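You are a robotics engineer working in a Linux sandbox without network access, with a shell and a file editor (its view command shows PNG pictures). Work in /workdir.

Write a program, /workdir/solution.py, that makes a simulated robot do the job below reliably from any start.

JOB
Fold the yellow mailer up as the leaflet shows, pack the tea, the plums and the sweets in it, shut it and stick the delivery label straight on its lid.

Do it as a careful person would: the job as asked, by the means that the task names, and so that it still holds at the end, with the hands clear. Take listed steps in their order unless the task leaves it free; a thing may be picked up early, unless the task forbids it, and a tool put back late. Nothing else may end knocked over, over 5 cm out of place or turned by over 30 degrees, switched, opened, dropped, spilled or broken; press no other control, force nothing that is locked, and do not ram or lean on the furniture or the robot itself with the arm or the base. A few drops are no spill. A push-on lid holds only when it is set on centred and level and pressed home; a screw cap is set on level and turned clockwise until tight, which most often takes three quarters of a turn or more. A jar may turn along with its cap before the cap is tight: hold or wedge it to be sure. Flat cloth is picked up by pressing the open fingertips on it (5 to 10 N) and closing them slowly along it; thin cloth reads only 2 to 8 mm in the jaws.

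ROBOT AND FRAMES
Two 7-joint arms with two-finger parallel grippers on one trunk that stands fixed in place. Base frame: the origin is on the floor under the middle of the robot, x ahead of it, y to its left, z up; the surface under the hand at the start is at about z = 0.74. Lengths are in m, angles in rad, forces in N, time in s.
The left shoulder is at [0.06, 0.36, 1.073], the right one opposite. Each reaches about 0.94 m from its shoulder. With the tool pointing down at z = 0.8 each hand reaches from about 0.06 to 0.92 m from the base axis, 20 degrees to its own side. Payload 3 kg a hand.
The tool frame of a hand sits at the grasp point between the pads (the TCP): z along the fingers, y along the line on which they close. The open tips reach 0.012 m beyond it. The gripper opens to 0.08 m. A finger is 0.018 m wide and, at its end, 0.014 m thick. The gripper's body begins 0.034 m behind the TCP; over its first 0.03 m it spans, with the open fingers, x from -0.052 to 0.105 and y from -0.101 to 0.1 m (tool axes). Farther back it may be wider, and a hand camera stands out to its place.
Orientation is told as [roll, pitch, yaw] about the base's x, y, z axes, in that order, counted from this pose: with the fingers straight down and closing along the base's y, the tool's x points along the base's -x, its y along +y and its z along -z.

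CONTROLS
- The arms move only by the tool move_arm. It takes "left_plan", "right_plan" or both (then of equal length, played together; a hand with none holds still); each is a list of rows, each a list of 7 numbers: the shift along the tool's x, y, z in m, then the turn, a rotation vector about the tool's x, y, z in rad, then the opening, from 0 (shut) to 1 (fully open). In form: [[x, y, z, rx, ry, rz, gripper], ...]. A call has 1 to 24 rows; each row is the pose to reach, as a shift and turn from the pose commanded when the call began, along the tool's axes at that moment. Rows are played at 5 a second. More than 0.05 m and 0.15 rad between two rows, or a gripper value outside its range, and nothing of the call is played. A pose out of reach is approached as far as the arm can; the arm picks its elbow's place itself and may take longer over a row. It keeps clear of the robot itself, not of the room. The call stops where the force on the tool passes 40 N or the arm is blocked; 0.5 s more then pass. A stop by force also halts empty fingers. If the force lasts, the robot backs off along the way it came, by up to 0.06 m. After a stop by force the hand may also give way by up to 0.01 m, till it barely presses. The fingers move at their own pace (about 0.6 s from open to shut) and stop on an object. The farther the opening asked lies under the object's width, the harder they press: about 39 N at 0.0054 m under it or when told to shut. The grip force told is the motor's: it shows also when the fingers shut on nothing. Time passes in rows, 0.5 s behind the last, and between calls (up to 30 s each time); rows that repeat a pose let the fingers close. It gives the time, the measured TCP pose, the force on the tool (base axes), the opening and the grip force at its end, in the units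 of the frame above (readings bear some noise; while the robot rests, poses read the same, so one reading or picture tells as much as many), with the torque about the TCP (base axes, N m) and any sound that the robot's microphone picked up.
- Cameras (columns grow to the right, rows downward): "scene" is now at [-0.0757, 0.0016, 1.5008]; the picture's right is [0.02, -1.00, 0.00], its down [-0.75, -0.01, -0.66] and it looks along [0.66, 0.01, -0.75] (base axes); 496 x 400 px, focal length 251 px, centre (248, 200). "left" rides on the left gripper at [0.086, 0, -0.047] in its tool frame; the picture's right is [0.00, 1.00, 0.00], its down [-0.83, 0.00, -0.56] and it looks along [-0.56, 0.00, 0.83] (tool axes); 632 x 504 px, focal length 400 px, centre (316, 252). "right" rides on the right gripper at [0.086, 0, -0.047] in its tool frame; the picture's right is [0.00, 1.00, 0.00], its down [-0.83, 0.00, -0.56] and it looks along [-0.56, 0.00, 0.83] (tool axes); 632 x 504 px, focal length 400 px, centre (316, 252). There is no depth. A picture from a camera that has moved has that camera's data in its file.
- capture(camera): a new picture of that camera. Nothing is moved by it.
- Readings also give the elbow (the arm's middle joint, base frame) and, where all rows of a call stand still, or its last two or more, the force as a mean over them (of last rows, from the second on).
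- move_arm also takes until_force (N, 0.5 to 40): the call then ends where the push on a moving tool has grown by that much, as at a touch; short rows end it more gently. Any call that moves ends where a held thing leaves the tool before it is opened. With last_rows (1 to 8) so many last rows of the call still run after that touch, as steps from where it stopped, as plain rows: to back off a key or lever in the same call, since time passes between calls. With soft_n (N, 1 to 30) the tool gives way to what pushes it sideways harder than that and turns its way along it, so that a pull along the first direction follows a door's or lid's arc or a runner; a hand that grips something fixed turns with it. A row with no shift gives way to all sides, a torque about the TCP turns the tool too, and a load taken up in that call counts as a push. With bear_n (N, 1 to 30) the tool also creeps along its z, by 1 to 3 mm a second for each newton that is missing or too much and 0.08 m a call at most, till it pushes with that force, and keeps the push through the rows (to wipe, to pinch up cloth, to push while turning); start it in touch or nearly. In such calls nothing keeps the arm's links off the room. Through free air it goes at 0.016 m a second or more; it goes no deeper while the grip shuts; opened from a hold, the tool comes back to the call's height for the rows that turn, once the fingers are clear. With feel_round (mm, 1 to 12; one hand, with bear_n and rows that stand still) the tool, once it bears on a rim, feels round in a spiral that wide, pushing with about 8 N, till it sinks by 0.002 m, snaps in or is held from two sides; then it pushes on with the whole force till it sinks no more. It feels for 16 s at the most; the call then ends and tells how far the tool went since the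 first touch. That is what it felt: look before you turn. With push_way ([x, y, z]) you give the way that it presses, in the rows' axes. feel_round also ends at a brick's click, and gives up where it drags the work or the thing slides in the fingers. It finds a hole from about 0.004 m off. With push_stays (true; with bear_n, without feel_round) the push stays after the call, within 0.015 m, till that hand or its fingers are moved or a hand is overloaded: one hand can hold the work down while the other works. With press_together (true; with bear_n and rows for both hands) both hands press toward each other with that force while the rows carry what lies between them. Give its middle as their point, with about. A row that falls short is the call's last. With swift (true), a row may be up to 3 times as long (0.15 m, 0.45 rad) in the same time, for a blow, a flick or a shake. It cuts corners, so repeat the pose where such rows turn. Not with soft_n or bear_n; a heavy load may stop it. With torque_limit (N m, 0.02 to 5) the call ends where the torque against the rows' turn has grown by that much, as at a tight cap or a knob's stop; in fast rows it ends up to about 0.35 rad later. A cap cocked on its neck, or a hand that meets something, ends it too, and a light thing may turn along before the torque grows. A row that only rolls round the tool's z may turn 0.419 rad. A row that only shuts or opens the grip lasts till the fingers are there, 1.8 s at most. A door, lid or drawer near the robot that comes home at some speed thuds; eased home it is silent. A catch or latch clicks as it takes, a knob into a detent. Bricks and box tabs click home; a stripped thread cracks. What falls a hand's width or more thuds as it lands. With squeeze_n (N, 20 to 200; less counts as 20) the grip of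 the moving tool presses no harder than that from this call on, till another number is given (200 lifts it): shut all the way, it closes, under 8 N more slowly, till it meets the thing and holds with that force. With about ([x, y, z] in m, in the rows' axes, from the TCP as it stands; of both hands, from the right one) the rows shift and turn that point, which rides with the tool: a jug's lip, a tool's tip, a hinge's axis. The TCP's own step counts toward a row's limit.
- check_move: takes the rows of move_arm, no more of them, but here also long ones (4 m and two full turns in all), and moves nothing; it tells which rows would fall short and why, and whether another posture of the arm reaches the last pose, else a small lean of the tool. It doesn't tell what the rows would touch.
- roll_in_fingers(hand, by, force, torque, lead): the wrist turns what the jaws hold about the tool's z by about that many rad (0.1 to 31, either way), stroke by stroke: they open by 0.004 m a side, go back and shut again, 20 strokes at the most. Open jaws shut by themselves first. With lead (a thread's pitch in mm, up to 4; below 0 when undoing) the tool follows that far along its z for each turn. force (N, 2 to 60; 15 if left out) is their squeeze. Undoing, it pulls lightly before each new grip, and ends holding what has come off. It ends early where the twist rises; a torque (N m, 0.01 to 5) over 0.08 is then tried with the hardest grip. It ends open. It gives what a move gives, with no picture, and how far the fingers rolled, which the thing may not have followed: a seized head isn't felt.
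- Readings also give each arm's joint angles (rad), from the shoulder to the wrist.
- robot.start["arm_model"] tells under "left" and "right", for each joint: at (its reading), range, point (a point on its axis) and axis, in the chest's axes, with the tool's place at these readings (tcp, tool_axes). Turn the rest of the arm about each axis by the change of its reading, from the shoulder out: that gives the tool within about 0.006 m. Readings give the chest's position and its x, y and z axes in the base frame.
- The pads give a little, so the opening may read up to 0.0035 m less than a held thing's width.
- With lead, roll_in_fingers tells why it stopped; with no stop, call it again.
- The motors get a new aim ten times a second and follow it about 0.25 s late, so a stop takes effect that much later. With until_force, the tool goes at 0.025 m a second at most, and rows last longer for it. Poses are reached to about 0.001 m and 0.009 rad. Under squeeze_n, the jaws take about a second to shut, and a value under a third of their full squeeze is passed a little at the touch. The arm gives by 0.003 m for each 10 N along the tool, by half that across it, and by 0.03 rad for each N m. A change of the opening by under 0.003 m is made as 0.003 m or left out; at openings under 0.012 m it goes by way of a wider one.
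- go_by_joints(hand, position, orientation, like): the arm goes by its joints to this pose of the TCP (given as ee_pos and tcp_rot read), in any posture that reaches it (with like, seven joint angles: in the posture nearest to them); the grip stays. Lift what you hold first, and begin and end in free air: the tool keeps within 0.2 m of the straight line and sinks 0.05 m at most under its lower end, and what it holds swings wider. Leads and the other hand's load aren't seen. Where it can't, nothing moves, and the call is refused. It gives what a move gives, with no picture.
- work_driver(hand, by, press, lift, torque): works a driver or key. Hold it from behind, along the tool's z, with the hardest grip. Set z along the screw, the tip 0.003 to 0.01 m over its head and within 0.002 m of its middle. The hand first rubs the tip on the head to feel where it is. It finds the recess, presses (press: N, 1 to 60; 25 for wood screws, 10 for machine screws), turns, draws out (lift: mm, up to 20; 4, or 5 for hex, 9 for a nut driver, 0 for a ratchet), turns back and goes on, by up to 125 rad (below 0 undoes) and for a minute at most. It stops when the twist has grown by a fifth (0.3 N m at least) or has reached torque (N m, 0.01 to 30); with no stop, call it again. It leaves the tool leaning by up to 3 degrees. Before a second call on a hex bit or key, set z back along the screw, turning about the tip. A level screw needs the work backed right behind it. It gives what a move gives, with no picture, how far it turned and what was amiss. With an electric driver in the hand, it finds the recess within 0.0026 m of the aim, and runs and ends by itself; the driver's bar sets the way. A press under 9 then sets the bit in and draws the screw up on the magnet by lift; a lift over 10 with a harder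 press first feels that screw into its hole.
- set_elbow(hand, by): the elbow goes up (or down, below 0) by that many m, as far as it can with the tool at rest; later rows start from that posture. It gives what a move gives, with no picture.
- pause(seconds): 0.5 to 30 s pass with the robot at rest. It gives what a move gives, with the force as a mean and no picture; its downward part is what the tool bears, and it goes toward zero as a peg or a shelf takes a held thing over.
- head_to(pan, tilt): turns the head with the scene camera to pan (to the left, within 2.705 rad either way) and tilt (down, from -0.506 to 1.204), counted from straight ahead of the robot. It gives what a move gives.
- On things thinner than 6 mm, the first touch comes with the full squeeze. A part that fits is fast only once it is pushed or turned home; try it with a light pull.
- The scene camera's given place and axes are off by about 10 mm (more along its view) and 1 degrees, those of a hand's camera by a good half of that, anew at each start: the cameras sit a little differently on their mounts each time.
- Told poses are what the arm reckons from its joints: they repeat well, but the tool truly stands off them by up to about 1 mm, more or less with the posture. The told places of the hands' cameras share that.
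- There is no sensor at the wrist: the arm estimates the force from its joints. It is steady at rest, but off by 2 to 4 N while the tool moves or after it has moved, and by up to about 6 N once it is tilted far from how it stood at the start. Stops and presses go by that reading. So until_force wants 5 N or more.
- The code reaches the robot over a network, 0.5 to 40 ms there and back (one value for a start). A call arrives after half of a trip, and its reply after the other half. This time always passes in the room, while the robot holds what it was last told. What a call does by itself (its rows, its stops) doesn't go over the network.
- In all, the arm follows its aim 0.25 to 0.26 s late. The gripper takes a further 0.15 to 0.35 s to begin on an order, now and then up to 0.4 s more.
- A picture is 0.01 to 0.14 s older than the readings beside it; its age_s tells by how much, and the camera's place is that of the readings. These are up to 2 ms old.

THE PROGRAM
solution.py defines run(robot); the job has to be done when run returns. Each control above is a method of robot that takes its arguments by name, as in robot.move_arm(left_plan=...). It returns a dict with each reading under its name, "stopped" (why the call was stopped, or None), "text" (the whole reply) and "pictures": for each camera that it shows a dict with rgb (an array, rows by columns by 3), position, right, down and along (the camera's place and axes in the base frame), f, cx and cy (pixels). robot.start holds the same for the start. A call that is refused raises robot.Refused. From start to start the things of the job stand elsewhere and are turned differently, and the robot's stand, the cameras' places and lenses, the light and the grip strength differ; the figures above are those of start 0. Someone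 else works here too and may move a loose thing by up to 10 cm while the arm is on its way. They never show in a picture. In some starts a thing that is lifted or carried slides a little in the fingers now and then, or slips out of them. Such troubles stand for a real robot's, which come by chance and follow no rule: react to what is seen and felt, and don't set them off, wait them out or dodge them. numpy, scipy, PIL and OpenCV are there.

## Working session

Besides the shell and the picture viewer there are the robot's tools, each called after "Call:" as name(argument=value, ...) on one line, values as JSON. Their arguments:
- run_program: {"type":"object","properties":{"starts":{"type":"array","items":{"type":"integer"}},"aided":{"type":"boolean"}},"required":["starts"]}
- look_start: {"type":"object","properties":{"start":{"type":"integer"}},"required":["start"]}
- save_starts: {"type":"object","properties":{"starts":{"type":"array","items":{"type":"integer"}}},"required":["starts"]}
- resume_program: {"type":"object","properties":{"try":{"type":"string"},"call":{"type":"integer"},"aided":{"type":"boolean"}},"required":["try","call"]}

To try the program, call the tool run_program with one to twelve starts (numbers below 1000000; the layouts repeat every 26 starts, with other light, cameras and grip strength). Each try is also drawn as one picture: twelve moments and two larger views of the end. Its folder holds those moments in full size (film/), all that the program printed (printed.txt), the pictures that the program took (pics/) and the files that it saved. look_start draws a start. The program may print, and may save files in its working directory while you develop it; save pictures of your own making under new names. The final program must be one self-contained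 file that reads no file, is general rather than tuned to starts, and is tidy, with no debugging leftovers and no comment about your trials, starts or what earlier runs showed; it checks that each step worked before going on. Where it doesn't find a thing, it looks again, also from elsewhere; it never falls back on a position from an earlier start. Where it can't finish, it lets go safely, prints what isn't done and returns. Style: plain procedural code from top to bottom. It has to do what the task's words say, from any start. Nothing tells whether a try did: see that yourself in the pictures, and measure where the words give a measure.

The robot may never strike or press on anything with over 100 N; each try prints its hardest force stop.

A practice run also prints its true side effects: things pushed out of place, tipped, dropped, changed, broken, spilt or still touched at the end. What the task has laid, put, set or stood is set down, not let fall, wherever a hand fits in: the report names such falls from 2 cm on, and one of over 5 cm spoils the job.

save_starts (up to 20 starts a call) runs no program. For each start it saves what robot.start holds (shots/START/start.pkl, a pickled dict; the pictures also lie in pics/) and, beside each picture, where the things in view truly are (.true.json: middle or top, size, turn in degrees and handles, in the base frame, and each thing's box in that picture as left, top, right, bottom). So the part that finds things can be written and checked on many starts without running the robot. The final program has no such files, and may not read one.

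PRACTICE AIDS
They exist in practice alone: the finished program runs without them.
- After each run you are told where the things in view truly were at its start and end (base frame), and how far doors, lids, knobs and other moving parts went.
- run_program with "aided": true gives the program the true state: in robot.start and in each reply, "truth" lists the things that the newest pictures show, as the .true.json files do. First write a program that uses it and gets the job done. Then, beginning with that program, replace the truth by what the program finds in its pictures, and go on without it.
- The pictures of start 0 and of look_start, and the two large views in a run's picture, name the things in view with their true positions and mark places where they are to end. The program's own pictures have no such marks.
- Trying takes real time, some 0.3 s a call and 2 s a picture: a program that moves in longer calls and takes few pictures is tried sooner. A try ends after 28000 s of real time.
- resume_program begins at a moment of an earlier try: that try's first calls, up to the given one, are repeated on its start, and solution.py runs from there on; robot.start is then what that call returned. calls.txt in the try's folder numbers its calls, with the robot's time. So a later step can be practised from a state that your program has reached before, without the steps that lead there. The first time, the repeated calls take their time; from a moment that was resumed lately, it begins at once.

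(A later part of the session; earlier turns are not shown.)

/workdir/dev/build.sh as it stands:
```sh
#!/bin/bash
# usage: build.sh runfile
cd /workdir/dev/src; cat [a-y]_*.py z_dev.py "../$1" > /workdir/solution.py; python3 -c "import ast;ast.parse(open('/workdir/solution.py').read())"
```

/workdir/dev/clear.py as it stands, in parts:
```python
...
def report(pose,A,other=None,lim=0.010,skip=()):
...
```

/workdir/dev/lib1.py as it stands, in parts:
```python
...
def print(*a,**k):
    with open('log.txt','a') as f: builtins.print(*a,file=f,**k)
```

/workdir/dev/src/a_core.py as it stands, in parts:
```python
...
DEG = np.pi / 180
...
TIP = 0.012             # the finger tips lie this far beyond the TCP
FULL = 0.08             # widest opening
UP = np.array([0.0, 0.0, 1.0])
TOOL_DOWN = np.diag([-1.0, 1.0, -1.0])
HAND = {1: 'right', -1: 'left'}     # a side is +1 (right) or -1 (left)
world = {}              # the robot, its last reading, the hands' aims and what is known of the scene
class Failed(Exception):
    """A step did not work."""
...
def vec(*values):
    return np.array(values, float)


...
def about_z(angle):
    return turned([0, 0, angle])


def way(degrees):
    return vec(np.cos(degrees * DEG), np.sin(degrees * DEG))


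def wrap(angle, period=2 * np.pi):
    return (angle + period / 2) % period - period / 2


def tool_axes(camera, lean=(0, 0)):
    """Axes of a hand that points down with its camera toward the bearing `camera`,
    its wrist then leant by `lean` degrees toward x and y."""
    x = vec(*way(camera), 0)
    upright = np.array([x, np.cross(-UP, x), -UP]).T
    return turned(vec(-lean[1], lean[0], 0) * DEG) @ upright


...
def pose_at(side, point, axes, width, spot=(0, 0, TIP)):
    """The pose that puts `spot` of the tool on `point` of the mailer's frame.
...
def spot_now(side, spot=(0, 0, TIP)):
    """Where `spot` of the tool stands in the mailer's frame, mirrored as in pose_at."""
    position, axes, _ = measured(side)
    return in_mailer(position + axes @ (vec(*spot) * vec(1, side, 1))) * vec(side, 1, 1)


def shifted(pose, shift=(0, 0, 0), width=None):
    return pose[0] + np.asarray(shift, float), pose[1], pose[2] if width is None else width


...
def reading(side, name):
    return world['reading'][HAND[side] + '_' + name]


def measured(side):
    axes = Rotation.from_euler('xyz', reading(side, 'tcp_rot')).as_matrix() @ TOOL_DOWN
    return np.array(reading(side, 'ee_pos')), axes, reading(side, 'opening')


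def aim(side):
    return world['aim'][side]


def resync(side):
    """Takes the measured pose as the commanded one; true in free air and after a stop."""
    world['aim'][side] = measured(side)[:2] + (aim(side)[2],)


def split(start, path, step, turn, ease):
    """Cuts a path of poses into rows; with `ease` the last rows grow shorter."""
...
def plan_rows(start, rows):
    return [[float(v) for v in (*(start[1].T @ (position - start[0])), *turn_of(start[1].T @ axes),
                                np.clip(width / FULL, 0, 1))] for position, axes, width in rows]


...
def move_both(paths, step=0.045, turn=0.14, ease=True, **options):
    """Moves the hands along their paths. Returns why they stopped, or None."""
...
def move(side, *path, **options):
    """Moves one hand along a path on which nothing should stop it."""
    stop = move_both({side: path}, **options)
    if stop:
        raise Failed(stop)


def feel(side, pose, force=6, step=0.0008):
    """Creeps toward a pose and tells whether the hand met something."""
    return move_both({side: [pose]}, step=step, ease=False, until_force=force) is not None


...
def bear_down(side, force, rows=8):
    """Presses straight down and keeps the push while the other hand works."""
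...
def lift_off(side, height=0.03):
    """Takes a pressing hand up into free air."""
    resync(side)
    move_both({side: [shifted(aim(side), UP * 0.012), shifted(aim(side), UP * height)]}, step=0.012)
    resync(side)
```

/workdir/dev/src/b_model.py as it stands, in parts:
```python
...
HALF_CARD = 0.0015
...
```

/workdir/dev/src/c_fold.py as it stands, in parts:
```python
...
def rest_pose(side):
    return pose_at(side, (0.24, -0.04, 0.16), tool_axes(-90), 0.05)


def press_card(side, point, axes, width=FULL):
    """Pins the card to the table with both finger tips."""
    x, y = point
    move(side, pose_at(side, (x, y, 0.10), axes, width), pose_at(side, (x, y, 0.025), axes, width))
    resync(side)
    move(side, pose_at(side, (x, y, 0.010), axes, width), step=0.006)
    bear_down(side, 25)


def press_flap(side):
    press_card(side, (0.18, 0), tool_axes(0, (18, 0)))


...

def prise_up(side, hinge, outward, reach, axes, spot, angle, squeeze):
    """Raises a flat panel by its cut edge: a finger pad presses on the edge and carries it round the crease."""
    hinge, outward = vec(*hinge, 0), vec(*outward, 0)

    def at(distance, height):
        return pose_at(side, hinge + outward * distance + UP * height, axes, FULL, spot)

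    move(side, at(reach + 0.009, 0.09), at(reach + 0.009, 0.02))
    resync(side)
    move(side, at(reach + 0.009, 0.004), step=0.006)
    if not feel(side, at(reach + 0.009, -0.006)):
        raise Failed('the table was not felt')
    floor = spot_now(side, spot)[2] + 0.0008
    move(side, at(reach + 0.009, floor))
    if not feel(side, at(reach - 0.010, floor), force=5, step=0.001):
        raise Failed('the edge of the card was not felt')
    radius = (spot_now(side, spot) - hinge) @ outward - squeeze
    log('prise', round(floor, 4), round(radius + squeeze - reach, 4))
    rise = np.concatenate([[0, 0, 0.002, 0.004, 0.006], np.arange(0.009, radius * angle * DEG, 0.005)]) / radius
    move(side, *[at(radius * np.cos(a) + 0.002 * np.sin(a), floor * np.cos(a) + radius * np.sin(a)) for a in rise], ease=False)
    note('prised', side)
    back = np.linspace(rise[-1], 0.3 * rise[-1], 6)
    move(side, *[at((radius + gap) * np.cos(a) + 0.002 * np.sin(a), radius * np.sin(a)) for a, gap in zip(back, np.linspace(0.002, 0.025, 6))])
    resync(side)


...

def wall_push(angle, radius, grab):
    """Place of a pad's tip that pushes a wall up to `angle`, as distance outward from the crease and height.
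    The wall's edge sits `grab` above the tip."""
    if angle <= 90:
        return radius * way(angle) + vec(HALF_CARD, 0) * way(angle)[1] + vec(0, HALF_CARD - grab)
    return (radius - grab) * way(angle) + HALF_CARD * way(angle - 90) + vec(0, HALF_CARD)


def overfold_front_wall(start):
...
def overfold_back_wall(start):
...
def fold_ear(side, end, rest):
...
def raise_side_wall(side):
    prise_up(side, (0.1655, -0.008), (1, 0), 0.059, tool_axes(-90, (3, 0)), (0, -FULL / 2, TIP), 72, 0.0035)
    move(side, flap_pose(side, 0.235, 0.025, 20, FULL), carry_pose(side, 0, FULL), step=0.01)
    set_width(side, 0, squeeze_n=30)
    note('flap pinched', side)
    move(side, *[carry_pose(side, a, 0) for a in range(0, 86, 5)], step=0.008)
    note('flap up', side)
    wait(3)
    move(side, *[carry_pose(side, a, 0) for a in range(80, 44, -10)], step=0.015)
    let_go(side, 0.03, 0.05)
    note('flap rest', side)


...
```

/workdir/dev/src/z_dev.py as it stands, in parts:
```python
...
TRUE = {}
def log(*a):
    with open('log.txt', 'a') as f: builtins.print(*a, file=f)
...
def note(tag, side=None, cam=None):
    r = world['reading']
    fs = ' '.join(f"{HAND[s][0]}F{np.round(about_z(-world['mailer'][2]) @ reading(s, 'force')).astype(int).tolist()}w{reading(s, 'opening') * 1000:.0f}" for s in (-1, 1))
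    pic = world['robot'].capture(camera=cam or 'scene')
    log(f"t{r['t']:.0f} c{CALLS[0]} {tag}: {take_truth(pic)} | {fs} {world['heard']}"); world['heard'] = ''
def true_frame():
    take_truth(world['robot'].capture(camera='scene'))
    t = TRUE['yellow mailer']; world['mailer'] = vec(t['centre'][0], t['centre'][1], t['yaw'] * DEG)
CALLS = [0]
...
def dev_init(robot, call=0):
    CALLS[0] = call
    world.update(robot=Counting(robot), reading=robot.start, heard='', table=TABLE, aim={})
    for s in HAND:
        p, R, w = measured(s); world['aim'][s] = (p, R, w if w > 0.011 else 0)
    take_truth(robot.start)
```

```bash
cd /workdir; cat summ.py; python3 summ.py | cut -c1-200; cat dev/rect.py; ls shots/7 shots/7/pics
```

```text
import json,glob,pickle
import numpy as np
for s in range(26):
    T={}
    for c in ['scene','left','right']:
        for t in json.load(open(f'shots/{s}/pics/000_{c}.true.json'))['things']:
            T[t['name']]=t
    d=pickle.load(open(f'shots/{s}/start.pkl','rb'))
    print(s, 'L',d['left_ee_pos'],'R',d['right_ee_pos'],d['head pan, tilt'], d['chest position'])
    for n in T:
        if 'moves' in T[n]: continue
        t=T[n]
        print('    ',n,t.get('centre',t.get('top')),t['size'],t['yaw'])
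0 L [0.429, 0.3775, 1.0724] R [0.5167, -0.1106, 1.0378] [0.019, 0.848] [-0.0, 0.0001, 1.0729]
     yellow mailer [0.602, 0.081, 0.741] [0.196, 0.115, 0.003] -40.0
     tea [0.652, 0.499, 0.752] [0.044, 0.078, 0.024] 5.0
     yellow mailer inside [0.604, 0.085, 0.743] [0.152, 0.088] -40.0
     plums [0.503, 0.359, 0.751] [0.04, 0.072, 0.022] -106.0
     sweets [0.635, 0.401, 0.749] [0.04, 0.064, 0.018] -31.0
     delivery label [0.485, -0.379, 0.815] [0.06, 0.08, 0.0] -95.0
     label feeder [0.528, -0.382, 0.777] [0.12, 0.118, 0.075] -95.0
1 L [0.5969, 0.3375, 1.0647] R [0.5651, -0.1898, 1.0794] [-0.096, 0.759] [-0.0, -0.0001, 1.073]
     yellow mailer [0.476, -0.002, 0.741] [0.196, 0.115, 0.003] -68.0
     tea [0.777, 0.216, 0.752] [0.044, 0.078, 0.024] 145.0
     yellow mailer inside [0.48, 0.0, 0.743] [0.152, 0.088] -68.0
     plums [0.676, 0.196, 0.751] [0.04, 0.072, 0.022] 94.0
     sweets [0.591, 0.323, 0.749] [0.04, 0.064, 0.018] 145.0
     delivery label [0.664, -0.417, 0.815] [0.06, 0.08, 0.0] -76.0
     label feeder [0.706, -0.406, 0.777] [0.12, 0.118, 0.075] -76.0
2 L [0.508, 0.325, 1.0376] R [0.6405, -0.1979, 1.068] [0.058, 0.85] [-0.0, -0.0003, 1.073]
     yellow mailer [0.528, -0.043, 0.741] [0.196, 0.115, 0.003] -104.0
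     tea [0.733, 0.33, 0.752] [0.044, 0.078, 0.024] -66.0
     yellow mailer inside [0.532, -0.044, 0.743] [0.152, 0.088] -104.0
     plums [0.501, 0.236, 0.751] [0.04, 0.072, 0.022] 81.0
     sweets [0.589, 0.349, 0.749] [0.04, 0.064, 0.018] -41.0
     delivery label [0.684, -0.313, 0.815] [0.06, 0.08, 0.0] -88.0
     label feeder [0.726, -0.312, 0.777] [0.12, 0.118, 0.075] -88.0
3 L [0.4287, 0.5171, 0.9765] R [0.6219, 0.0085, 1.0231] [0.105, 0.955] [-0.0, 0.0, 1.073]
     yellow mailer [0.382, 0.125, 0.741] [0.196, 0.115, 0.003] -122.0
     tea [0.569, 0.54, 0.752] [0.044, 0.078, 0.024] 124.0
     yellow mailer inside [0.385, 0.123, 0.743] [0.152, 0.088] -122.0
     plums [0.309, 0.339, 0.751] [0.04, 0.072, 0.022] 44.0
     sweets [0.428, 0.414, 0.749] [0.04, 0.064, 0.018] 96.0
     delivery label [0.412, -0.296, 0.815] [0.06, 0.08, 0.0] -99.0
     leaflet [0.838, 0.005, 0.873] [0.42, 0.193, 0.265] -109.0
4 L [0.4607, 0.4248, 0.9968] R [0.5483, -0.0188, 1.0504] [0.194, 0.916] [-0.0, 0.0001, 1.0729]
     yellow mailer [0.381, 0.141, 0.741] [0.196, 0.115, 0.003] -100.0
     tea [0.581, 0.484, 0.752] [0.044, 0.078, 0.024] 65.0
     yellow mailer inside [0.385, 0.14, 0.743] [0.152, 0.088] -100.0
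     plums [0.619, 0.298, 0.751] [0.04, 0.072, 0.022] -51.0
     sweets [0.444, 0.474, 0.749] [0.04, 0.064, 0.018] 31.0
     delivery label [0.479, -0.214, 0.815] [0.06, 0.08, 0.0] -125.0
5 L [0.5668, 0.3373, 1.0575] R [0.6396, -0.1181, 1.0008] [0.042, 0.829] [-0.0001, 0.0001, 1.0731]
     yellow mailer [0.532, 0.042, 0.741] [0.196, 0.115, 0.003] -116.0
     tea [0.606, 0.463, 0.752] [0.044, 0.078, 0.024] 131.0
     yellow mailer inside [0.535, 0.04, 0.743] [0.152, 0.088] -116.0
     plums [0.504, 0.319, 0.751] [0.04, 0.072, 0.022] -164.0
     sweets [0.665, 0.309, 0.749] [0.04, 0.064, 0.018] -138.0
     delivery label [0.741, -0.333, 0.815] [0.06, 0.08, 0.0] -77.0
     label feeder [0.783, -0.324, 0.777] [0.12, 0.118, 0.075] -77.0
6 L [0.4829, 0.4351, 1.0648] R [0.6387, -0.0351, 1.0532] [0.143, 0.86] [-0.0001, 0.0, 1.0731]
     yellow mailer [0.479, 0.103, 0.741] [0.196, 0.115, 0.003] -109.0
     tea [0.709, 0.447, 0.752] [0.044, 0.078, 0.024] 112.0
     yellow mailer inside [0.483, 0.102, 0.743] [0.152, 0.088] -109.0
     plums [0.511, 0.381, 0.751] [0.04, 0.072, 0.022] 112.0
     sweets [0.675, 0.349, 0.749] [0.04, 0.064, 0.018] -43.0
     delivery label [0.64, -0.239, 0.815] [0.06, 0.08, 0.0] -89.0
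     label feeder [0.683, -0.239, 0.777] [0.12, 0.118, 0.075] -89.0
     leaflet [0.919, 0.063, 0.873] [0.42, 0.193, 0.265] -75.0
7 L [0.5622, 0.2962, 1.0471] R [0.6397, -0.2089, 1.026] [-0.103, 0.911] [-0.0001, 0.0001, 1.073]
     yellow mailer [0.483, -0.07, 0.741] [0.196, 0.115, 0.003] -92.0
     tea [0.6, 0.191, 0.752] [0.044, 0.078, 0.024] 150.0
     yellow mailer inside [0.487, -0.07, 0.743] [0.152, 0.088] -92.0
     plums [0.604, 0.305, 0.751] [0.04, 0.072, 0.022] 93.0
     sweets [0.434, 0.243, 0.749] [0.04, 0.064, 0.018] 127.0
     delivery label [0.54, -0.504, 0.815] [0.06, 0.08, 0.0] -68.0
8 L [0.603, 0.2321, 0.9834] R [0.5288, -0.1847, 0.9939] [-0.056, 0.909] [-0.0001, -0.0001, 1.073]
     yellow mailer [0.391, -0.046, 0.741] [0.196, 0.115, 0.003] -86.0
     tea [0.548, 0.181, 0.752] [0.044, 0.078, 0.024] -66.0
     yellow mailer inside [0.395, -0.045, 0.743] [0.152, 0.088] -86.0
     plums [0.53, 0.301, 0.751] [0.04, 0.072, 0.022] 154.0
     sweets [0.663, 0.198, 0.749] [0.04, 0.064, 0.018] -20.0
     delivery label [0.514, -0.402, 0.815] [0.06, 0.08, 0.0] -69.0
     label feeder [0.554, -0.386, 0.777] [0.12, 0.118, 0.075] -69.0
9 L [0.4616, 0.3451, 1.0086] R [0.6333, -0.1964, 0.9811] [0.014, 0.918] [-0.0, 0.0001, 1.0728]
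     yellow mailer [0.377, 0.015, 0.741] [0.196, 0.115, 0.003] -92.0
     tea [0.65, 0.205, 0.752] [0.044, 0.078, 0.024] 146.0
     yellow mailer inside [0.381, 0.014, 0.743] [0.152, 0.088] -92.0
     plums [0.494, 0.244, 0.751] [0.04, 0.072, 0.022] 18.0
     sweets [0.529, 0.383, 0.749] [0.04, 0.064, 0.018] -38.0
     delivery label [0.579, -0.371, 0.815] [0.06, 0.08, 0.0] -106.0
     label feeder [0.621, -0.383, 0.777] [0.12, 0.118, 0.075] -106.0
10 L [0.4426, 0.3832, 1.0587] R [0.5058, -0.131, 1.0255] [0.065, 0.885] [-0.0001, 0.0, 1.0729]
     yellow mailer [0.539, 0.039, 0.741] [0.196, 0.115, 0.003] 131.0
     tea [0.676, 0.331, 0.752] [0.044, 0.078, 0.024] -56.0
     yellow mailer inside [0.536, 0.036, 0.743] [0.152, 0.088] 131.0
     plums [0.455, 0.452, 0.751] [0.04, 0.072, 0.022] -52.0
     sweets [0.387, 0.308, 0.749] [0.04, 0.064, 0.018] -126.0
     delivery label [0.488, -0.322, 0.815] [0.06, 0.08, 0.0] -120.0
     label feeder [0.525, -0.343, 0.777] [0.12, 0.118, 0.075] -120.0
11 L [0.3911, 0.3967, 1.0056] R [0.6711, 0.009, 1.0166] [0.065, 1.038] [0.0001, 0.0, 1.0731]
     yellow mailer [0.477, 0.037, 0.741] [0.196, 0.115, 0.003] -5.0
     tea [0.606, 0.427, 0.752] [0.044, 0.078, 0.024] 107.0
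     yellow mailer inside [0.478, 0.041, 0.743] [0.152, 0.088] -5.0
     plums [0.432, 0.382, 0.751] [0.04, 0.072, 0.022] 36.0
     sweets [0.439, 0.477, 0.749] [0.04, 0.064, 0.018] -82.0
     delivery label [0.474, -0.246, 0.815] [0.06, 0.08, 0.0] -98.0
     leaflet [0.884, -0.029, 0.873] [0.42, 0.193, 0.265] -87.0
12 L [0.5532, 0.2222, 0.9823] R [0.6437, -0.2558, 0.9821] [-0.024, 0.834] [0.0001, -0.0001, 1.0729]
     yellow mailer [0.612, -0.054, 0.741] [0.196, 0.115, 0.003] 80.0
     tea [0.471, 0.28, 0.752] [0.044, 0.078, 0.024] -9.0
     yellow mailer inside [0.608, -0.054, 0.743] [0.152, 0.088] 80.0
     plums [0.495, 0.19, 0.751] [0.04, 0.072, 0.022] 83.0
     sweets [0.594, 0.286, 0.749] [0.04, 0.064, 0.018] -129.0
     delivery label [0.646, -0.343, 0.815] [0.06, 0.08, 0.0] -112.0
     label feeder [0.686, -0.359, 0.777] [0.12, 0.118, 0.075] -112.0
13 L [0.4131, 0.4102, 1.031] R [0.5142, 0.0169, 0.9828] [0.202, 0.972] [-0.0001, 0.0001, 1.0732]
     yellow mailer [0.51, 0.083, 0.741] [0.196, 0.115, 0.003] -41.0
     tea [0.64, 0.419, 0.752] [0.044, 0.078, 0.024] 91.0
     yellow mailer inside [0.512, 0.086, 0.743] [0.152, 0.088] -41.0
     plums [0.429, 0.463, 0.751] [0.04, 0.072, 0.022] -69.0
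     sweets [0.723, 0.489, 0.749] [0.04, 0.064, 0.018] -166.0
     delivery label [0.455, -0.315, 0.815] [0.06, 0.08, 0.0] -72.0
14 L [0.448, 0.3276, 1.0351] R [0.6574, -0.1925, 1.0289] [-0.003, 0.894] [-0.0001, -0.0001, 1.0729]
     yellow mailer [0.586, -0.004, 0.741] [0.196, 0.115, 0.003] -12.0
     tea [0.605, 0.339, 0.752] [0.044, 0.078, 0.024] 104.0
     yellow mailer inside [0.586, 0.0, 0.743] [0.152, 0.088] -12.0
     plums [0.594, 0.431, 0.751] [0.04, 0.072, 0.022] -55.0
     sweets [0.401, 0.226, 0.749] [0.04, 0.064, 0.018] 57.0
     delivery label [0.599, -0.348, 0.815] [0.06, 0.08, 0.0] -59.0
     label feeder [0.636, -0.326, 0.777] [0.12, 0.118, 0.075] -59.0
15 L [0.6179, 0.2786, 1.0647] R [0.4627, -0.2449, 1.0139] [-0.194, 0.846] [0.0001, 0.0001, 1.0731]
     yellow mailer [0.609, -0.11, 0.741] [0.196, 0.115, 0.003] -44.0
     tea [0.726, 0.251, 0.752] [0.044, 0.078, 0.024] 62.0
     yellow mailer inside [0.612, -0.107, 0.743] [0.152, 0.088] -44.0
     plums [0.503, 0.144, 0.751] [0.04, 0.072, 0.022] 53.0
     sweets [0.607, 0.185, 0.749] [0.04, 0.064, 0.018] -176.0
     delivery label [0.461, -0.5, 0.815] [0.06, 0.08, 0.0] -68.0
     label feeder [0.501, -0.484, 0.777] [0.12, 0.118, 0.075] -68.0
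16 L [0.4176, 0.4411, 1.0559] R [0.4851, -0.0141, 1.065] [0.117, 0.883] [0.0001, -0.0, 1.073]
     yellow mailer [0.401, 0.136, 0.741] [0.196, 0.115, 0.003] -110.0
     tea [0.562, 0.379, 0.752] [0.044, 0.078, 0.024] -129.0
     yellow mailer inside [0.405, 0.134, 0.743] [0.152, 0.088] -110.0
     plums [0.488, 0.54, 0.751] [0.04, 0.072, 0.022] -101.0
     sweets [0.373, 0.371, 0.749] [0.04, 0.064, 0.018] -26.0
     delivery label [0.537, -0.215, 0.815] [0.06, 0.08, 0.0] -123.0
17 L [0.4247, 0.4697, 1.0501] R [0.5551, 0.0268, 1.0155] [0.162, 0.873] [-0.0001, -0.0, 1.0729]
     yellow mailer [0.4, 0.154, 0.741] [0.196, 0.115, 0.003] -102.0
     tea [0.542, 0.492, 0.752] [0.044, 0.078, 0.024] -177.0
     yellow mailer inside [0.404, 0.153, 0.743] [0.152, 0.088] -102.0
     plums [0.387, 0.509, 0.751] [0.04, 0.072, 0.022] 171.0
     sweets [0.637, 0.388, 0.749] [0.04, 0.064, 0.018] -130.0
     delivery label [0.423, -0.104, 0.815] [0.06, 0.08, 0.0] -121.0
     label feeder [0.459, -0.126, 0.777] [0.12, 0.118, 0.075] -121.0
18 L [0.5129, 0.2858, 0.982] R [0.6287, -0.2519, 1.0076] [0.075, 0.941] [-0.0001, -0.0, 1.073]
     yellow mailer [0.451, -0.092, 0.741] [0.196, 0.115, 0.003] -7.0
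     tea [0.604, 0.25, 0.752] [0.044, 0.078, 0.024] -108.0
     yellow mailer inside [0.451, -0.088, 0.743] [0.152, 0.088] -7.0
     plums [0.384, 0.438, 0.751] [0.04, 0.072, 0.022] -92.0
     sweets [0.307, 0.25, 0.749] [0.04, 0.064, 0.018] -113.0
     delivery label [0.57, -0.345, 0.815] [0.06, 0.08, 0.0] -116.0
     label feeder [0.608, -0.364, 0.777] [0.12, 0.118, 0.075] -116.0
19 L [0.534, 0.2942, 1.0623] R [0.64, -0.0995, 1.0793] [0.01, 0.883] [-0.0001, -0.0, 1.0729]
     yellow mailer [0.465, -0.028, 0.741] [0.196, 0.115, 0.003] -21.0
     tea [0.754, 0.251, 0.752] [0.044, 0.078, 0.024] 4.0
     yellow mailer inside [0.466, -0.025, 0.743] [0.152, 0.088] -21.0
     plums [0.486, 0.389, 0.751] [0.04, 0.072, 0.022] -47.0
     sweets [0.369, 0.36, 0.749] [0.04, 0.064, 0.018] -176.0
     delivery label [0.535, -0.358, 0.815] [0.06, 0.08, 0.0] -75.0
     leaflet [0.927, -0.045, 0.873] [0.42, 0.193, 0.265] -87.0
20 L [0.5138, 0.1758, 0.9928] R [0.5317, -0.2872, 1.0657] [-0.136, 0.848] [0.0001, 0.0, 1.073]
     yellow mailer [0.565, -0.143, 0.741] [0.196, 0.115, 0.003] 90.0
     tea [0.772, 0.109, 0.752] [0.044, 0.078, 0.024] -4.0
     yellow mailer inside [0.561, -0.143, 0.743] [0.152, 0.088] 90.0
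     plums [0.557, 0.331, 0.751] [0.04, 0.072, 0.022] 87.0
     sweets [0.522, 0.212, 0.749] [0.04, 0.064, 0.018] -122.0
     delivery label [0.531, -0.468, 0.815] [0.06, 0.08, 0.0] -75.0
     label feeder [0.572, -0.457, 0.777] [0.12, 0.118, 0.075] -75.0
21 L [0.4838, 0.484, 1.0142] R [0.5775, -0.0157, 1.0792] [-0.007, 0.883] [-0.0001, 0.0, 1.0731]
     yellow mailer [0.566, 0.152, 0.741] [0.196, 0.115, 0.003] 157.0
     tea [0.65, 0.349, 0.752] [0.044, 0.078, 0.024] -155.0
     yellow mailer inside [0.565, 0.148, 0.743] [0.152, 0.088] 157.0
     plums [0.45, 0.43, 0.751] [0.04, 0.072, 0.022] -172.0
     sweets [0.639, 0.448, 0.749] [0.04, 0.064, 0.018] -1.0
     delivery label [0.434, -0.322, 0.815] [0.06, 0.08, 0.0] -125.0
22 L [0.3935, 0.4174, 1.0038] R [0.5358, 0.0296, 1.0626] [0.155, 0.906] [0.0, -0.0, 1.0732]
     yellow mailer [0.46, 0.097, 0.741] [0.196, 0.115, 0.003] -97.0
     tea [0.634, 0.433, 0.752] [0.044, 0.078, 0.024] 60.0
     yellow mailer inside [0.463, 0.096, 0.743] [0.152, 0.088] -97.0
     plums [0.319, 0.364, 0.751] [0.04, 0.072, 0.022] 56.0
     sweets [0.55, 0.552, 0.749] [0.04, 0.064, 0.018] 24.0
     delivery label [0.541, -0.235, 0.815] [0.06, 0.08, 0.0] -77.0
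23 L [0.4695, 0.3936, 1.005] R [0.4088, -0.0376, 1.0831] [0.227, 0.812] [-0.0001, 0.0, 1.0731]
     yellow mailer [0.539, 0.122, 0.741] [0.196, 0.115, 0.003] -74.0
     tea [0.6, 0.364, 0.752] [0.044, 0.078, 0.024] 102.0
     yellow mailer inside [0.543, 0.123, 0.743] [0.152, 0.088] -74.0
     plums [0.543, 0.462, 0.751] [0.04, 0.072, 0.022] 142.0
     sweets [0.755, 0.51, 0.749] [0.04, 0.064, 0.018] -38.0
     delivery label [0.69, -0.156, 0.815] [0.06, 0.08, 0.0] -58.0
24 L [0.5759, 0.2111, 1.0511] R [0.6412, -0.2451, 1.0234] [-0.049, 0.817] [0.0001, -0.0, 1.073]
     yellow mailer [0.565, -0.158, 0.741] [0.196, 0.115, 0.003] 109.0
     tea [0.815, 0.336, 0.752] [0.044, 0.078, 0.024] 160.0
     yellow mailer inside [0.562, -0.16, 0.743] [0.152, 0.088] 109.0
     plums [0.65, 0.196, 0.751] [0.04, 0.072, 0.022] 94.0
     sweets [0.627, 0.314, 0.749] [0.04, 0.064, 0.018] -113.0
     delivery label [0.735, -0.409, 0.815] [0.06, 0.08, 0.0] -111.0
     label feeder [0.775, -0.424, 0.777] [0.12, 0.118, 0.075] -111.0
25 L [0.53, 0.2692, 1.0437] R [0.6123, -0.1096, 1.081] [-0.033, 0.942] [-0.0002, -0.0, 1.0729]
     yellow mailer [0.395, -0.03, 0.741] [0.196, 0.115, 0.003] -87.0
     tea [0.576, 0.188, 0.752] [0.044, 0.078, 0.024] 10.0
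     yellow mailer inside [0.399, -0.03, 0.743] [0.152, 0.088] -87.0
     plums [0.552, 0.408, 0.751] [0.04, 0.072, 0.022] 95.0
     sweets [0.429, 0.304, 0.749] [0.04, 0.064, 0.018] 4.0
     delivery label [0.455, -0.39, 0.815] [0.06, 0.08, 0.0] -63.0
     leaflet [0.835, -0.015, 0.873] [0.42, 0.193, 0.265] -71.0
import json,numpy as np,cv2
def load(f):
    c=json.load(open(f+'.json')); c={k:np.array(v) for k,v in c.items()}
    c['rgb']=cv2.imread(f+'.png')[:,:,::-1].copy(); return c
def proj(c,P):
    d=np.asarray(P)-c['position']; z=d@c['along']
    return np.stack([c['cx']+c['f']*(d@c['right'])/z,c['cy']+c['f']*(d@c['down'])/z],-1)
def rect(c,o,yaw,xr,yr,res,z):
    X,Y=np.meshgrid(np.arange(xr[0],xr[1],res),np.arange(yr[1],yr[0],-res))
    ca,sa=np.cos(yaw),np.sin(yaw)
    P=np.stack([o[0]+ca*X-sa*Y,o[1]+sa*X+ca*Y,0*X+z],-1)
    uv=proj(c,P).astype(np.float32)
    return cv2.remap(c['rgb'],uv[...,0],uv[...,1],cv2.INTER_CUBIC)
shots/7:
pics
start.pkl

shots/7/pics:
000_left.json
000_left.png
000_left.true.json
000_right.json
000_right.png
000_right.true.json
000_scene.json
000_scene.png
000_scene.true.json
```

```bash
cd /workdir/dev; python3 - <<'E'
import re
s=open('src/c_fold.py').read()
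a=s.index('def prise_up'); b=s.index('def wall_push')
s=s[:a]+'''def prise_up(side, hinge, outward, reach, axes, spot, angle, push):
    """Raises a flat panel by its cut edge: a finger pad presses on the edge and carries it round the crease."""
    hinge, outward = vec(*hinge, 0), vec(*outward, 0)

    def at(distance, height):
        return pose_at(side, hinge + outward * distance + UP * height, axes, FULL, spot)

    move(side, at(reach + 0.009, 0.09), at(reach + 0.009, 0.02))
    resync(side)
    move(side, at(reach + 0.009, 0.004), step=0.006)
    if not feel(side, at(reach + 0.009, -0.006)):
        raise Failed('the table was not felt')
    floor = spot_now(side, spot)[2] + 0.0006
    move(side, *[at(reach + 0.009, floor)] * 3)
    idle = force_on(side)
    if not feel(side, at(reach - 0.012, floor), force=5, step=0.001):
        raise Failed('the edge of the card was not felt')
    edge = (spot_now(side, spot) - hinge) @ outward
    distance, felt = edge, 0
    for _ in range(4):
        distance -= (push + 1 - felt) * GIVE * 1.2
        move(side, *[at(distance, floor)] * 4)
        felt = (force_on(side) - idle) @ outward
        log('   prise', round(floor, 4), 'edge', round(edge - reach, 4), 'cmd', round(distance - reach, 4), spot_now(side, spot), force_on(side) - idle)
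        if felt > push - 1:
            break
    radius = reach - felt * GIVE
    centre = distance - radius

    def on_arc(a, gap=0.0):
        return at(centre + (radius + gap) * np.cos(a) + 0.002 * np.sin(a), floor * np.cos(a) + radius * np.sin(a))

    rise = np.concatenate([[0.002, 0.004, 0.006], np.arange(0.009, radius * angle * DEG, 0.005)]) / radius
    move(side, *[on_arc(a) for a in rise[:5]], ease=False)
    note('prising', side)
    move(side, *[on_arc(a) for a in rise[5:]], ease=False)
    note('prised', side)
    move(side, *[on_arc(rise[-1] * part, gap) for part, gap in zip(np.linspace(1, 0.3, 6), np.linspace(0.003, 0.028, 6))])
    resync(side)


def prise_front_wall():
    press_card(-1, (0.025, 0.035), tool_axes(0, (30, 0)))
    prise_up(1, (0.04, -0.058), (0, -1), 0.061, tool_axes(0, (0, -3)), (0, FULL / 2, TIP), 58, 11)
    move(1, shifted(aim(1), UP * 0.09), rest_pose(1))
    lift_off(-1, 0.08)
    note('front prised', 1)


def prise_back_wall():
    press_card(-1, (0.0, 0.01), tool_axes(-90))
    move(1, pose_at(1, (0.2, 0.17, 0.11), tool_axes(0, (15, 0)), FULL))
    prise_up(1, (0.114, 0.058), (0, 1), 0.161, tool_axes(0, (10, 3)), (0.009, -FULL / 2, TIP), 45, 6)
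    move(1, shifted(aim(1), about_z(world['mailer'][2]) @ vec(0.07, 0, 0.03)), rest_pose(1))
    lift_off(-1, 0.10)
    note('back prised', 1)


'''+s[b:]
s=s.replace("(0, -FULL / 2, TIP), 72, 0.0035)","(0, -FULL / 2, TIP), 72, 10)")
s=s.replace('def press_flap','''def drag_mailer(side, path):
    """Slides the flat blank through the places of `path` under two finger tips."""
    swing = sum(wrap(b[2] - a[2]) for a, b in zip([world['mailer']] + path, path)) / DEG
    bearing = side * ((-130 * side - swing / 2) - world['mailer'][2] / DEG) + (side < 0) * 180
    axes, point = tool_axes(bearing), (0, 0.03, HALF_CARD)
    press_card(side, point[:2], axes, force=16)
    poses = []
    for place in path:
        world['mailer'] = place
        position, hand, width = pose_at(side, point, axes, FULL)
        poses.append((vec(*position[:2], aim(side)[0][2]), hand, width))
    for first in range(0, len(poses), 4):
        move_both({side: poses[first:first + 4]}, step=0.012, turn=0.06, bear_n=16)
        world['aim'][side] = vec(*aim(side)[0][:2], poses[0][0][2]), aim(side)[1], FULL
    lift_off(side, 0.08)


def press_flap''')
s=s.replace("def press_card(side, point, axes, width=FULL):","def press_card(side, point, axes, width=FULL, force=25):").replace("    bear_down(side, 25)\n","    bear_down(side, force)\n")
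open('src/c_fold.py','w').write(s)
s=open('src/a_core.py').read()
s=s.replace("def aim(side):",'''def force_on(side):
    """The force on the tool in the mailer's frame, mirrored as in pose_at."""
    return about_z(-world['mailer'][2]) @ reading(side, 'force') * vec(side, 1, 1)


def aim(side):''')
s=s.replace("UP = np.array","GIVE = 0.0004           # the arm gives this far for each newton\nUP = np.array")
open('src/a_core.py','w').write(s)
s=open('src/z_dev.py').read()
s=s.replace("            return r\n        return g","            for l in r.get('text', '').split('\\n'):\n                if 'short' in l and n == 'move_arm': log('   TEXT', CALLS[0], l[:300])\n            return r\n        return g")
open('src/z_dev.py','w').write(s)
E
cat > /tmp/t.py <<'E'
import sys; sys.path.insert(0,'/workdir/dev')
from clear import *
H=pose_at(-1,(0.025,0.035,0.003),tool_axes(0,(30,0)),FULL)
for a in (0,30,58):
    P=pose_at(1,(0.04,-0.058-0.057*way(a)[0],0.002+0.057*way(a)[1]),tool_axes(0,(0,-3)),FULL,(0,0.04,TIP))
    print(a,report(P,{'front':a},H,0.025)); print('  H',report(H,{'front':a},None,0.02))
E
python3 /tmp/t.py
cat > r1.py <<'E'

def straighten(x=None, y=None):
    m = world['mailer']; t = vec(max(m[0], 0.45) if x is None else x, m[1] if y is None else y, -90 * DEG)
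    d = t - m; d[2] = wrap(d[2])
    drag_mailer(1, [m + d * k for k in np.linspace(0.25, 1, 4)])
    note('dragged to %s' % t); true_frame()

def run(robot):
    dev_init(robot); true_frame()
    try:
        move_both({s: [pose_at(s, (0.24, -0.04, 0.16), about_z(-90 * DEG - world['mailer'][2]) @ tool_axes(-90), 0.05)] for s in HAND})
        straighten()
        move_both({s: [rest_pose(s)] for s in HAND})
        prise_front_wall(); true_frame()
        prise_back_wall(); true_frame()
        press_flap(-1)
        overfold_front_wall(TRUE['front']['now'])
        overfold_back_wall(TRUE['back']['now'])
        fold_ear(1, 1, 72)
        fold_ear(1, -1, 72)
        log('CALL', CALLS[0])
    except Failed as e:
        log('FAILED', e); note('fail')
E
./build.sh r1.py
cat > logs.sh <<'E'
#!/bin/bash
cd /workdir; n=$(ls runs | cut -d_ -f1 | sort -n | tail -1); for d in runs/${n}_*; do echo "== $d"; cut -c1-${W:-230} $d/log.txt | grep -Ev "${X:-^$}"; tail -4 $d/printed.txt | cut -c1-200; done
E
chmod +x logs.sh
```

```text
0 body/Oblock 20; block/Obody 17; f+/front -0; f-/base 3; f-/front 22
  H cam/table -4; cam/Lbe 11; cam/Lout -1; cam/Ltop 6; cam/Linn 11; f+/base 16; f+/back -0; f-/base -1
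30 body/Oblock 25; f+/front -1
  H cam/table -4; cam/Lbe 11; cam/Lout -1; cam/Ltop 6; cam/Linn 11; f+/base 16; f+/back -0; f-/base -1
58 f+/front -1
  H body/front 7; cam/table -4; cam/Lbe 11; cam/Lout -1; cam/Ltop 6; cam/Linn 11; f+/base 16; f+/back -0; f-/base -1
```

```bash
cd /workdir/dev; sed -i 's/press_card(-1, (0.025, 0.035), tool_axes(0, (30, 0)))/press_card(-1, (0.035, 0.04), tool_axes(0, (19, 0)))/' src/c_fold.py; sed -i 's/(0.025,0.035,0.003),tool_axes(0,(30,0))/(0.035,0.04,0.003),tool_axes(0,(19,0))/' /tmp/t.py; python3 /tmp/t.py; ./build.sh r1.py
```

```text
0 body/Oblock 17; block/Obody 16; f+/front -0; f-/base 3; f-/front 22
  H cam/table 16; cam/Lbe 15; cam/Lout 13; f+/back -1; f-/base -0
30 body/Oblock 22; block/Obody 21; f+/front -1
  H cam/table 16; cam/Lbe 15; cam/Lout 13; f+/back -1; f-/base -0
58 block/Obody 25; f+/front -1
  H body/front 15; cam/table 16; cam/Lbe 15; cam/Lout 13; f+/back -1; f-/base -0
```

Call:
run_program(starts=[22,2], aided=true)

```text
start 22: the program ran to its end; ended at 24 s after 15 calls; force stops 0; side effects: order box is still touched; order box back is still touched; picture: runs/029_start22/film.png
truly, at the start (base frame, m): yellow mailer middle [0.46, 0.097, 0.741], turned -97.0 degrees; tea middle [0.634, 0.433, 0.752], turned 60.0 degrees; yellow mailer inside top [0.463, 0.096, 0.743], turned -97.0 degrees; plums middle [0.319, 0.364, 0.751], turned 56.0 degrees; sweets middle [0.55, 0.552, 0.749], turned 24.0 degrees; delivery label middle [0.541, -0.235, 0.815], turned -77.0 degrees; yellow mailer left inner wall middle [0.485, 0.291, 0.741], turned to 0.0 degrees (shut 90.0, open 0.0); yellow mailer left wall top middle [0.48, 0.258, 0.741], turned to 0.0 degrees (shut 90.0, open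 0.0); yellow mailer left front ear middle [0.389, 0.227, 0.741], turned to -0.0 degrees (shut 90.0, open 0.0); yellow mailer back wall middle [0.547, 0.085, 0.741], turned to -0.0 degrees (shut 90.0, open 0.0); yellow mailer right back ear middle [0.53, -0.034, 0.741], turned to 0.0 degrees (shut 90.0, open 0.0); yellow mailer left outer wall middle [0.476, 0.225, 0.741], turned to -0.0 degrees (shut 90.0, open 0.0); yellow mailer right lid wing middle [0.619, -0.034, 0.741], turned to 0.0 degrees (shut 90.0, open 0.0); yellow mailer lid middle [0.633, 0.074, 0.741], turned to -0.0 degrees (shut 90.0, open 0.0); yellow mailer right outer wall middle [0.443, -0.031, 0.741], turned to -0.0 degrees (shut 90.0, open 0.0); yellow mailer right wall top middle [0.439, -0.065, 0.741], turned to 0.0 degrees (shut 90.0, open 0.0)
truly, at the end (base frame, m): yellow mailer middle [0.461, 0.098, 0.741], turned -97.0 degrees; tea middle [0.634, 0.433, 0.752], turned 60.0 degrees; yellow mailer inside top [0.465, 0.097, 0.743], turned -97.0 degrees; plums middle [0.319, 0.364, 0.751], turned 56.0 degrees; sweets middle [0.55, 0.552, 0.749], turned 24.0 degrees; delivery label middle [0.541, -0.235, 0.815], turned -77.0 degrees; yellow mailer back wall middle [0.549, 0.087, 0.741], turned to -0.0 degrees (shut 90.0, open 0.0); yellow mailer left back ear middle [0.561, 0.207, 0.742], turned to 0.0 degrees (shut 90.0, open 0.0); yellow mailer left outer wall middle [0.476, 0.226, 0.742], turned to 0.0 degrees (shut 90.0, open 0.0); yellow mailer right front ear middle [0.361, -0.012, 0.742], turned to 0.0 degrees (shut 90.0, open 0.0); yellow mailer left wall top middle [0.48, 0.259, 0.742], turned to -0.0 degrees (shut 90.0, open 0.0); yellow mailer front wall middle [0.374, 0.108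, 0.742], turned to 0.0 degrees (shut 90.0, open 0.0); yellow mailer lid middle [0.634, 0.078, 0.741], turned to 0.0 degrees (shut 90.0, open 0.0); yellow mailer left front ear middle [0.389, 0.227, 0.742], turned to 0.0 degrees (shut 90.0, open 0.0); yellow mailer right outer wall middle [0.446, -0.03, 0.742], turned to 0.0 degrees (shut 90.0, open 0.0); yellow mailer left lid wing middle [0.648, 0.186, 0.742], turned to 0.0 degrees (shut 90.0, open 0.0)
truly, parts that move: yellow mailer left inner wall turns from 90 (shut) to 0 (open) degrees: 0 at the start, 0 to 0 on the way, -0 at the end; yellow mailer left wall top turns from 90 (shut) to 0 (open) degrees: 0 at the start, 0 to 0 on the way, -0 at the end; yellow mailer left front ear turns from 90 (shut) to 0 (open) degrees: -0 at the start, -0 to -0 on the way, 0 at the end; yellow mailer back wall turns from 90 (shut) to 0 (open) degrees: -0 at the start, -0 to -0 on the way, -0 at the end; yellow mailer right back ear turns from 90 (shut) to 0 (open) degrees: 0 at the start, 0 to 0 on the way, 0 at the end; yellow mailer left outer wall turns from 90 (shut) to 0 (open) degrees: -0 at the start, -0 to -0 on the way, 0 at the end; yellow mailer right lid wing turns from 90 (shut) to 0 (open) degrees: 0 at the start, 0 to 0 on the way, 0 at the end; yellow mailer lid turns from 90 (shut) to 0 (open) degrees: -0 at the start, -0 to -0 on the way, 0 at the end

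start 2: the program ran to its end; ended at 38 s after 26 calls; force stops 0; side effects: order box is still touched; order box front is still touched; order box back is still touched; picture: runs/029_start2/film.png
truly, at the start (base frame, m): yellow mailer middle [0.528, -0.043, 0.741], turned -104.0 degrees; tea middle [0.733, 0.33, 0.752], turned -66.0 degrees; yellow mailer inside top [0.532, -0.044, 0.743], turned -104.0 degrees; plums middle [0.501, 0.236, 0.751], turned 81.0 degrees; sweets middle [0.589, 0.349, 0.749], turned -41.0 degrees; delivery label middle [0.684, -0.313, 0.815], turned -88.0 degrees; label feeder middle [0.726, -0.312, 0.777], turned -88.0 degrees; yellow mailer right lid wing middle [0.672, -0.191, 0.741], turned to 0.0 degrees (shut 90.0, open 0.0); yellow mailer right back ear middle [0.584, -0.18, 0.741], turned to 0.0 degrees (shut 90.0, open 0.0); yellow mailer lid middle [0.698, -0.084, 0.741], turned to -0.0 degrees (shut 90.0, open 0.0); yellow mailer left inner wall middle [0.575, 0.148, 0.741], turned to 0.0 degrees (shut 90.0, open 0.0); yellow mailer back wall middle [0.614, -0.064, 0.741], turned to -0.0 degrees (shut 90.0, open 0.0); yellow mailer right outer wall middle [0.498, -0.168, 0.741], turned to -0.0 degrees (shut 90.0, open 0.0); yellow mailer right wall top middle [0.49, -0.201, 0.741], turned to 0.0 degrees (shut 90.0, open 0.0); yellow mailer right inner wall middle [0.482, -0.233, 0.741], turned to 0.0 degrees (shut 90.0, open 0.0); yellow mailer tuck flap middle [0.778, -0.104, 0.741], turned to -0.0 degrees (shut 90.0, open 0.0)
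truly, at the end (base frame, m): yellow mailer middle [0.531, -0.043, 0.741], turned -102.0 degrees; tea middle [0.733, 0.33, 0.752], turned -66.0 degrees; plums middle [0.501, 0.236, 0.751], turned 81.0 degrees; sweets middle [0.589, 0.349, 0.749], turned -41.0 degrees; yellow mailer front wall middle [0.445, -0.024, 0.741], turned to -0.0 degrees (shut 90.0, open 0.0); yellow mailer back wall middle [0.617, -0.062, 0.741], turned to -0.0 degrees (shut 90.0, open 0.0); yellow mailer right front ear middle [0.42, -0.142, 0.742], turned to 0.0 degrees (shut 90.0, open 0.0); yellow mailer left back ear middle [0.642, 0.056, 0.742], turned to 0.0 degrees (shut 90.0, open 0.0); yellow mailer left outer wall middle [0.559, 0.083, 0.742], turned to 0.0 degrees (shut 90.0, open 0.0); yellow mailer right outer wall middle [0.503, -0.169, 0.742], turned to 0.0 degrees (shut 90.0, open 0.0); yellow mailer left wall top middle [0.566, 0.116, 0.742], turned to -0.0 degrees (shut 90.0, open 0.0); yellow mailer lid middle [0.701, -0.081, 0.741], turned to 0.0 degrees (shut 90.0, open 0.0); yellow mailer left front ear middle [0.472, 0.093, 0.742], turned to 0.0 degrees (shut 90.0, open 0.0); yellow mailer left lid wing middle [0.726, 0.026, 0.742], turned to 0.0 degrees (shut 90.0, open 0.0); yellow mailer left inner wall middle [0.573, 0.148, 0.742], turned to -0.0 degrees (shut 90.0, open 0.0); yellow mailer right inner wall middle [0.489, -0.235, 0.742], turned to -0.0 degrees (shut 90.0, open 0.0)
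truly, parts that move: yellow mailer right lid wing turns from 90 (shut) to 0 (open) degrees: 0 at the start, 0 to 0 on the way, 0 at the end; yellow mailer right back ear turns from 90 (shut) to 0 (open) degrees: 0 at the start, 0 to 0 on the way, 0 at the end; yellow mailer lid turns from 90 (shut) to 0 (open) degrees: -0 at the start, -0 to -0 on the way, 0 at the end; yellow mailer left inner wall turns from 90 (shut) to 0 (open) degrees: 0 at the start, 0 to 0 on the way, -0 at the end; yellow mailer back wall turns from 90 (shut) to 0 (open) degrees: -0 at the start, -0 to -0 on the way, -0 at the end; yellow mailer right outer wall turns from 90 (shut) to 0 (open) degrees: -0 at the start, -0 to -0 on the way, 0 at the end; yellow mailer right wall top turns from 90 (shut) to 0 (open) degrees: 0 at the start, 0 to 0 on the way, -0 at the end; yellow mailer right inner wall turns from 90 (shut) to 0 (open) degrees: 0 at the start, 0 to 0 on the way, -0 at the end
```

```bash
cd /workdir; dev/logs.sh
```

```text
== runs/029_start2
t12 c8 dragged to [ 0.528  -0.043  -1.5708]: M[0.529, -0.042, 0.742]y-103t0 | lF[-1, 0, -1]w50 rF[-1, 0, 0]w80 
   prise 0.0016 edge 0.006 cmd 0.0002 [ 0.0394 -0.1196  0.0011] [ 0.1426 -1.5065 -0.4   ]
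   prise 0.0016 edge 0.006 cmd -0.0048 [ 0.0397 -0.1159  0.0016] [-0.3742 -5.9363  0.1   ]
   prise 0.0016 edge 0.006 cmd -0.0077 [ 0.0397 -0.1158  0.0016] [ 0.9525 -6.3484  0.3   ]
   prise 0.0016 edge 0.006 cmd -0.0105 [ 0.0396 -0.1158  0.0016] [ 1.0499 -6.3259  0.3   ]
   TEXT 23 right hand out of reach, approached as far as the arm can: row 2 (row 2: the arm would meet the other arm; short by 0.004 m and 0.0 rad)
t37 c24 prising: M[0.531, -0.043, 0.741]y-102t0 | lF[0, -5, 24]w80 rF[1, -6, 2]w80 
   TEXT 25 right hand out of reach, approached as far as the arm can: row 1 (row 1: the arm would meet the other arm; short by 0.005 m and 0.0 rad)
FAILED the right hand fell short
t38 c26 fail: M[0.531, -0.043, 0.741]y-102t0 | lF[0, -5, 24]w80 rF[1, -6, 2]w80 
== runs/029_start22
t11 c8 dragged to [ 0.46    0.097  -1.5708]: M[0.461, 0.098, 0.741]y-97t0 | lF[-1, 0, 0]w50 rF[2, 0, 1]w80 
   TEXT 14 right hand out of reach, approached as far as the arm can: row 11 (row 11: the arm would meet the other arm; short by 0.019 m and 0.14 rad)
FAILED the right hand fell short
t24 c15 fail: M[0.461, 0.098, 0.741]y-97t0 | lF[0, -6, 25]w80 rF[2, 0, 0]w80 
```

```bash
cd /workdir/dev; cat > r2.py <<'E'

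def run(robot):
    import pickle
    dev_init(robot); true_frame()
    move_both({s: [rest_pose(s)] for s in HAND})
    for name, lean, w, f in [('vert', 0, FULL, 10), ('vert', 0, FULL, 22), ('tilt', 20, FULL, 15), ('closed', 0, 0, 15)]:
        axes = tool_axes(-90, (0, lean))
        press_card(1, (0, 0.02), axes, w, f); note(name + ' pressed'); log('   ', reading(1, 'moment'), measured(1)[0])
        p = aim(1)
        move_both({1: [p] * 4 + [shifted(p, (0.02, 0, 0))]}, step=0.003, bear_n=f); note('  moved'); log('   ', reading(1, 'moment'), measured(1)[0])
        resync(1); p = aim(1)
        move_both({1: [p] * 4 + [(p[0], about_z(0.2) @ p[1], p[2])]}, turn=0.03, bear_n=f); note('  turned'); log('   ', reading(1, 'moment'), measured(1)[0])
        lift_off(1, 0.05); true_frame()
    rng = np.random.default_rng(1); data = []
    world['mailer'] = vec(0.5, 0.0, -90 * DEG)
    move(1, pose_at(1, (0.25, 0, 0.22), tool_axes(-90), FULL))
    for cam, lean in [(-90, (0, 0)), (0, (19, 0)), (0, (0, 0))]:
        move(-1, pose_at(-1, (0.04, 0, 0.2), tool_axes(cam, lean), FULL)); resync(-1); resync(1)
        for k in range(25):
            axes = tool_axes(rng.choice([-90, -45, 0, 0]), (rng.uniform(0, 35), rng.uniform(-15, 15)))
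            y, z = rng.uniform(-0.13, 0.13), 0.2 + rng.uniform(-0.04, 0.08)
            a, b = pose_at(1, (0.22, y, z), axes, FULL), pose_at(1, (-0.04, y, z), axes, FULL)
            r = robot.check_move(right_plan=plan_rows(aim(1), [a, b]))
            data.append((aim(-1), a, b, r['text']))
    log(data[0][3], data[1][3])
    pickle.dump(data, open('probe.pkl', 'wb'))
E
./build.sh r2.py
```

```text
(no output)
```

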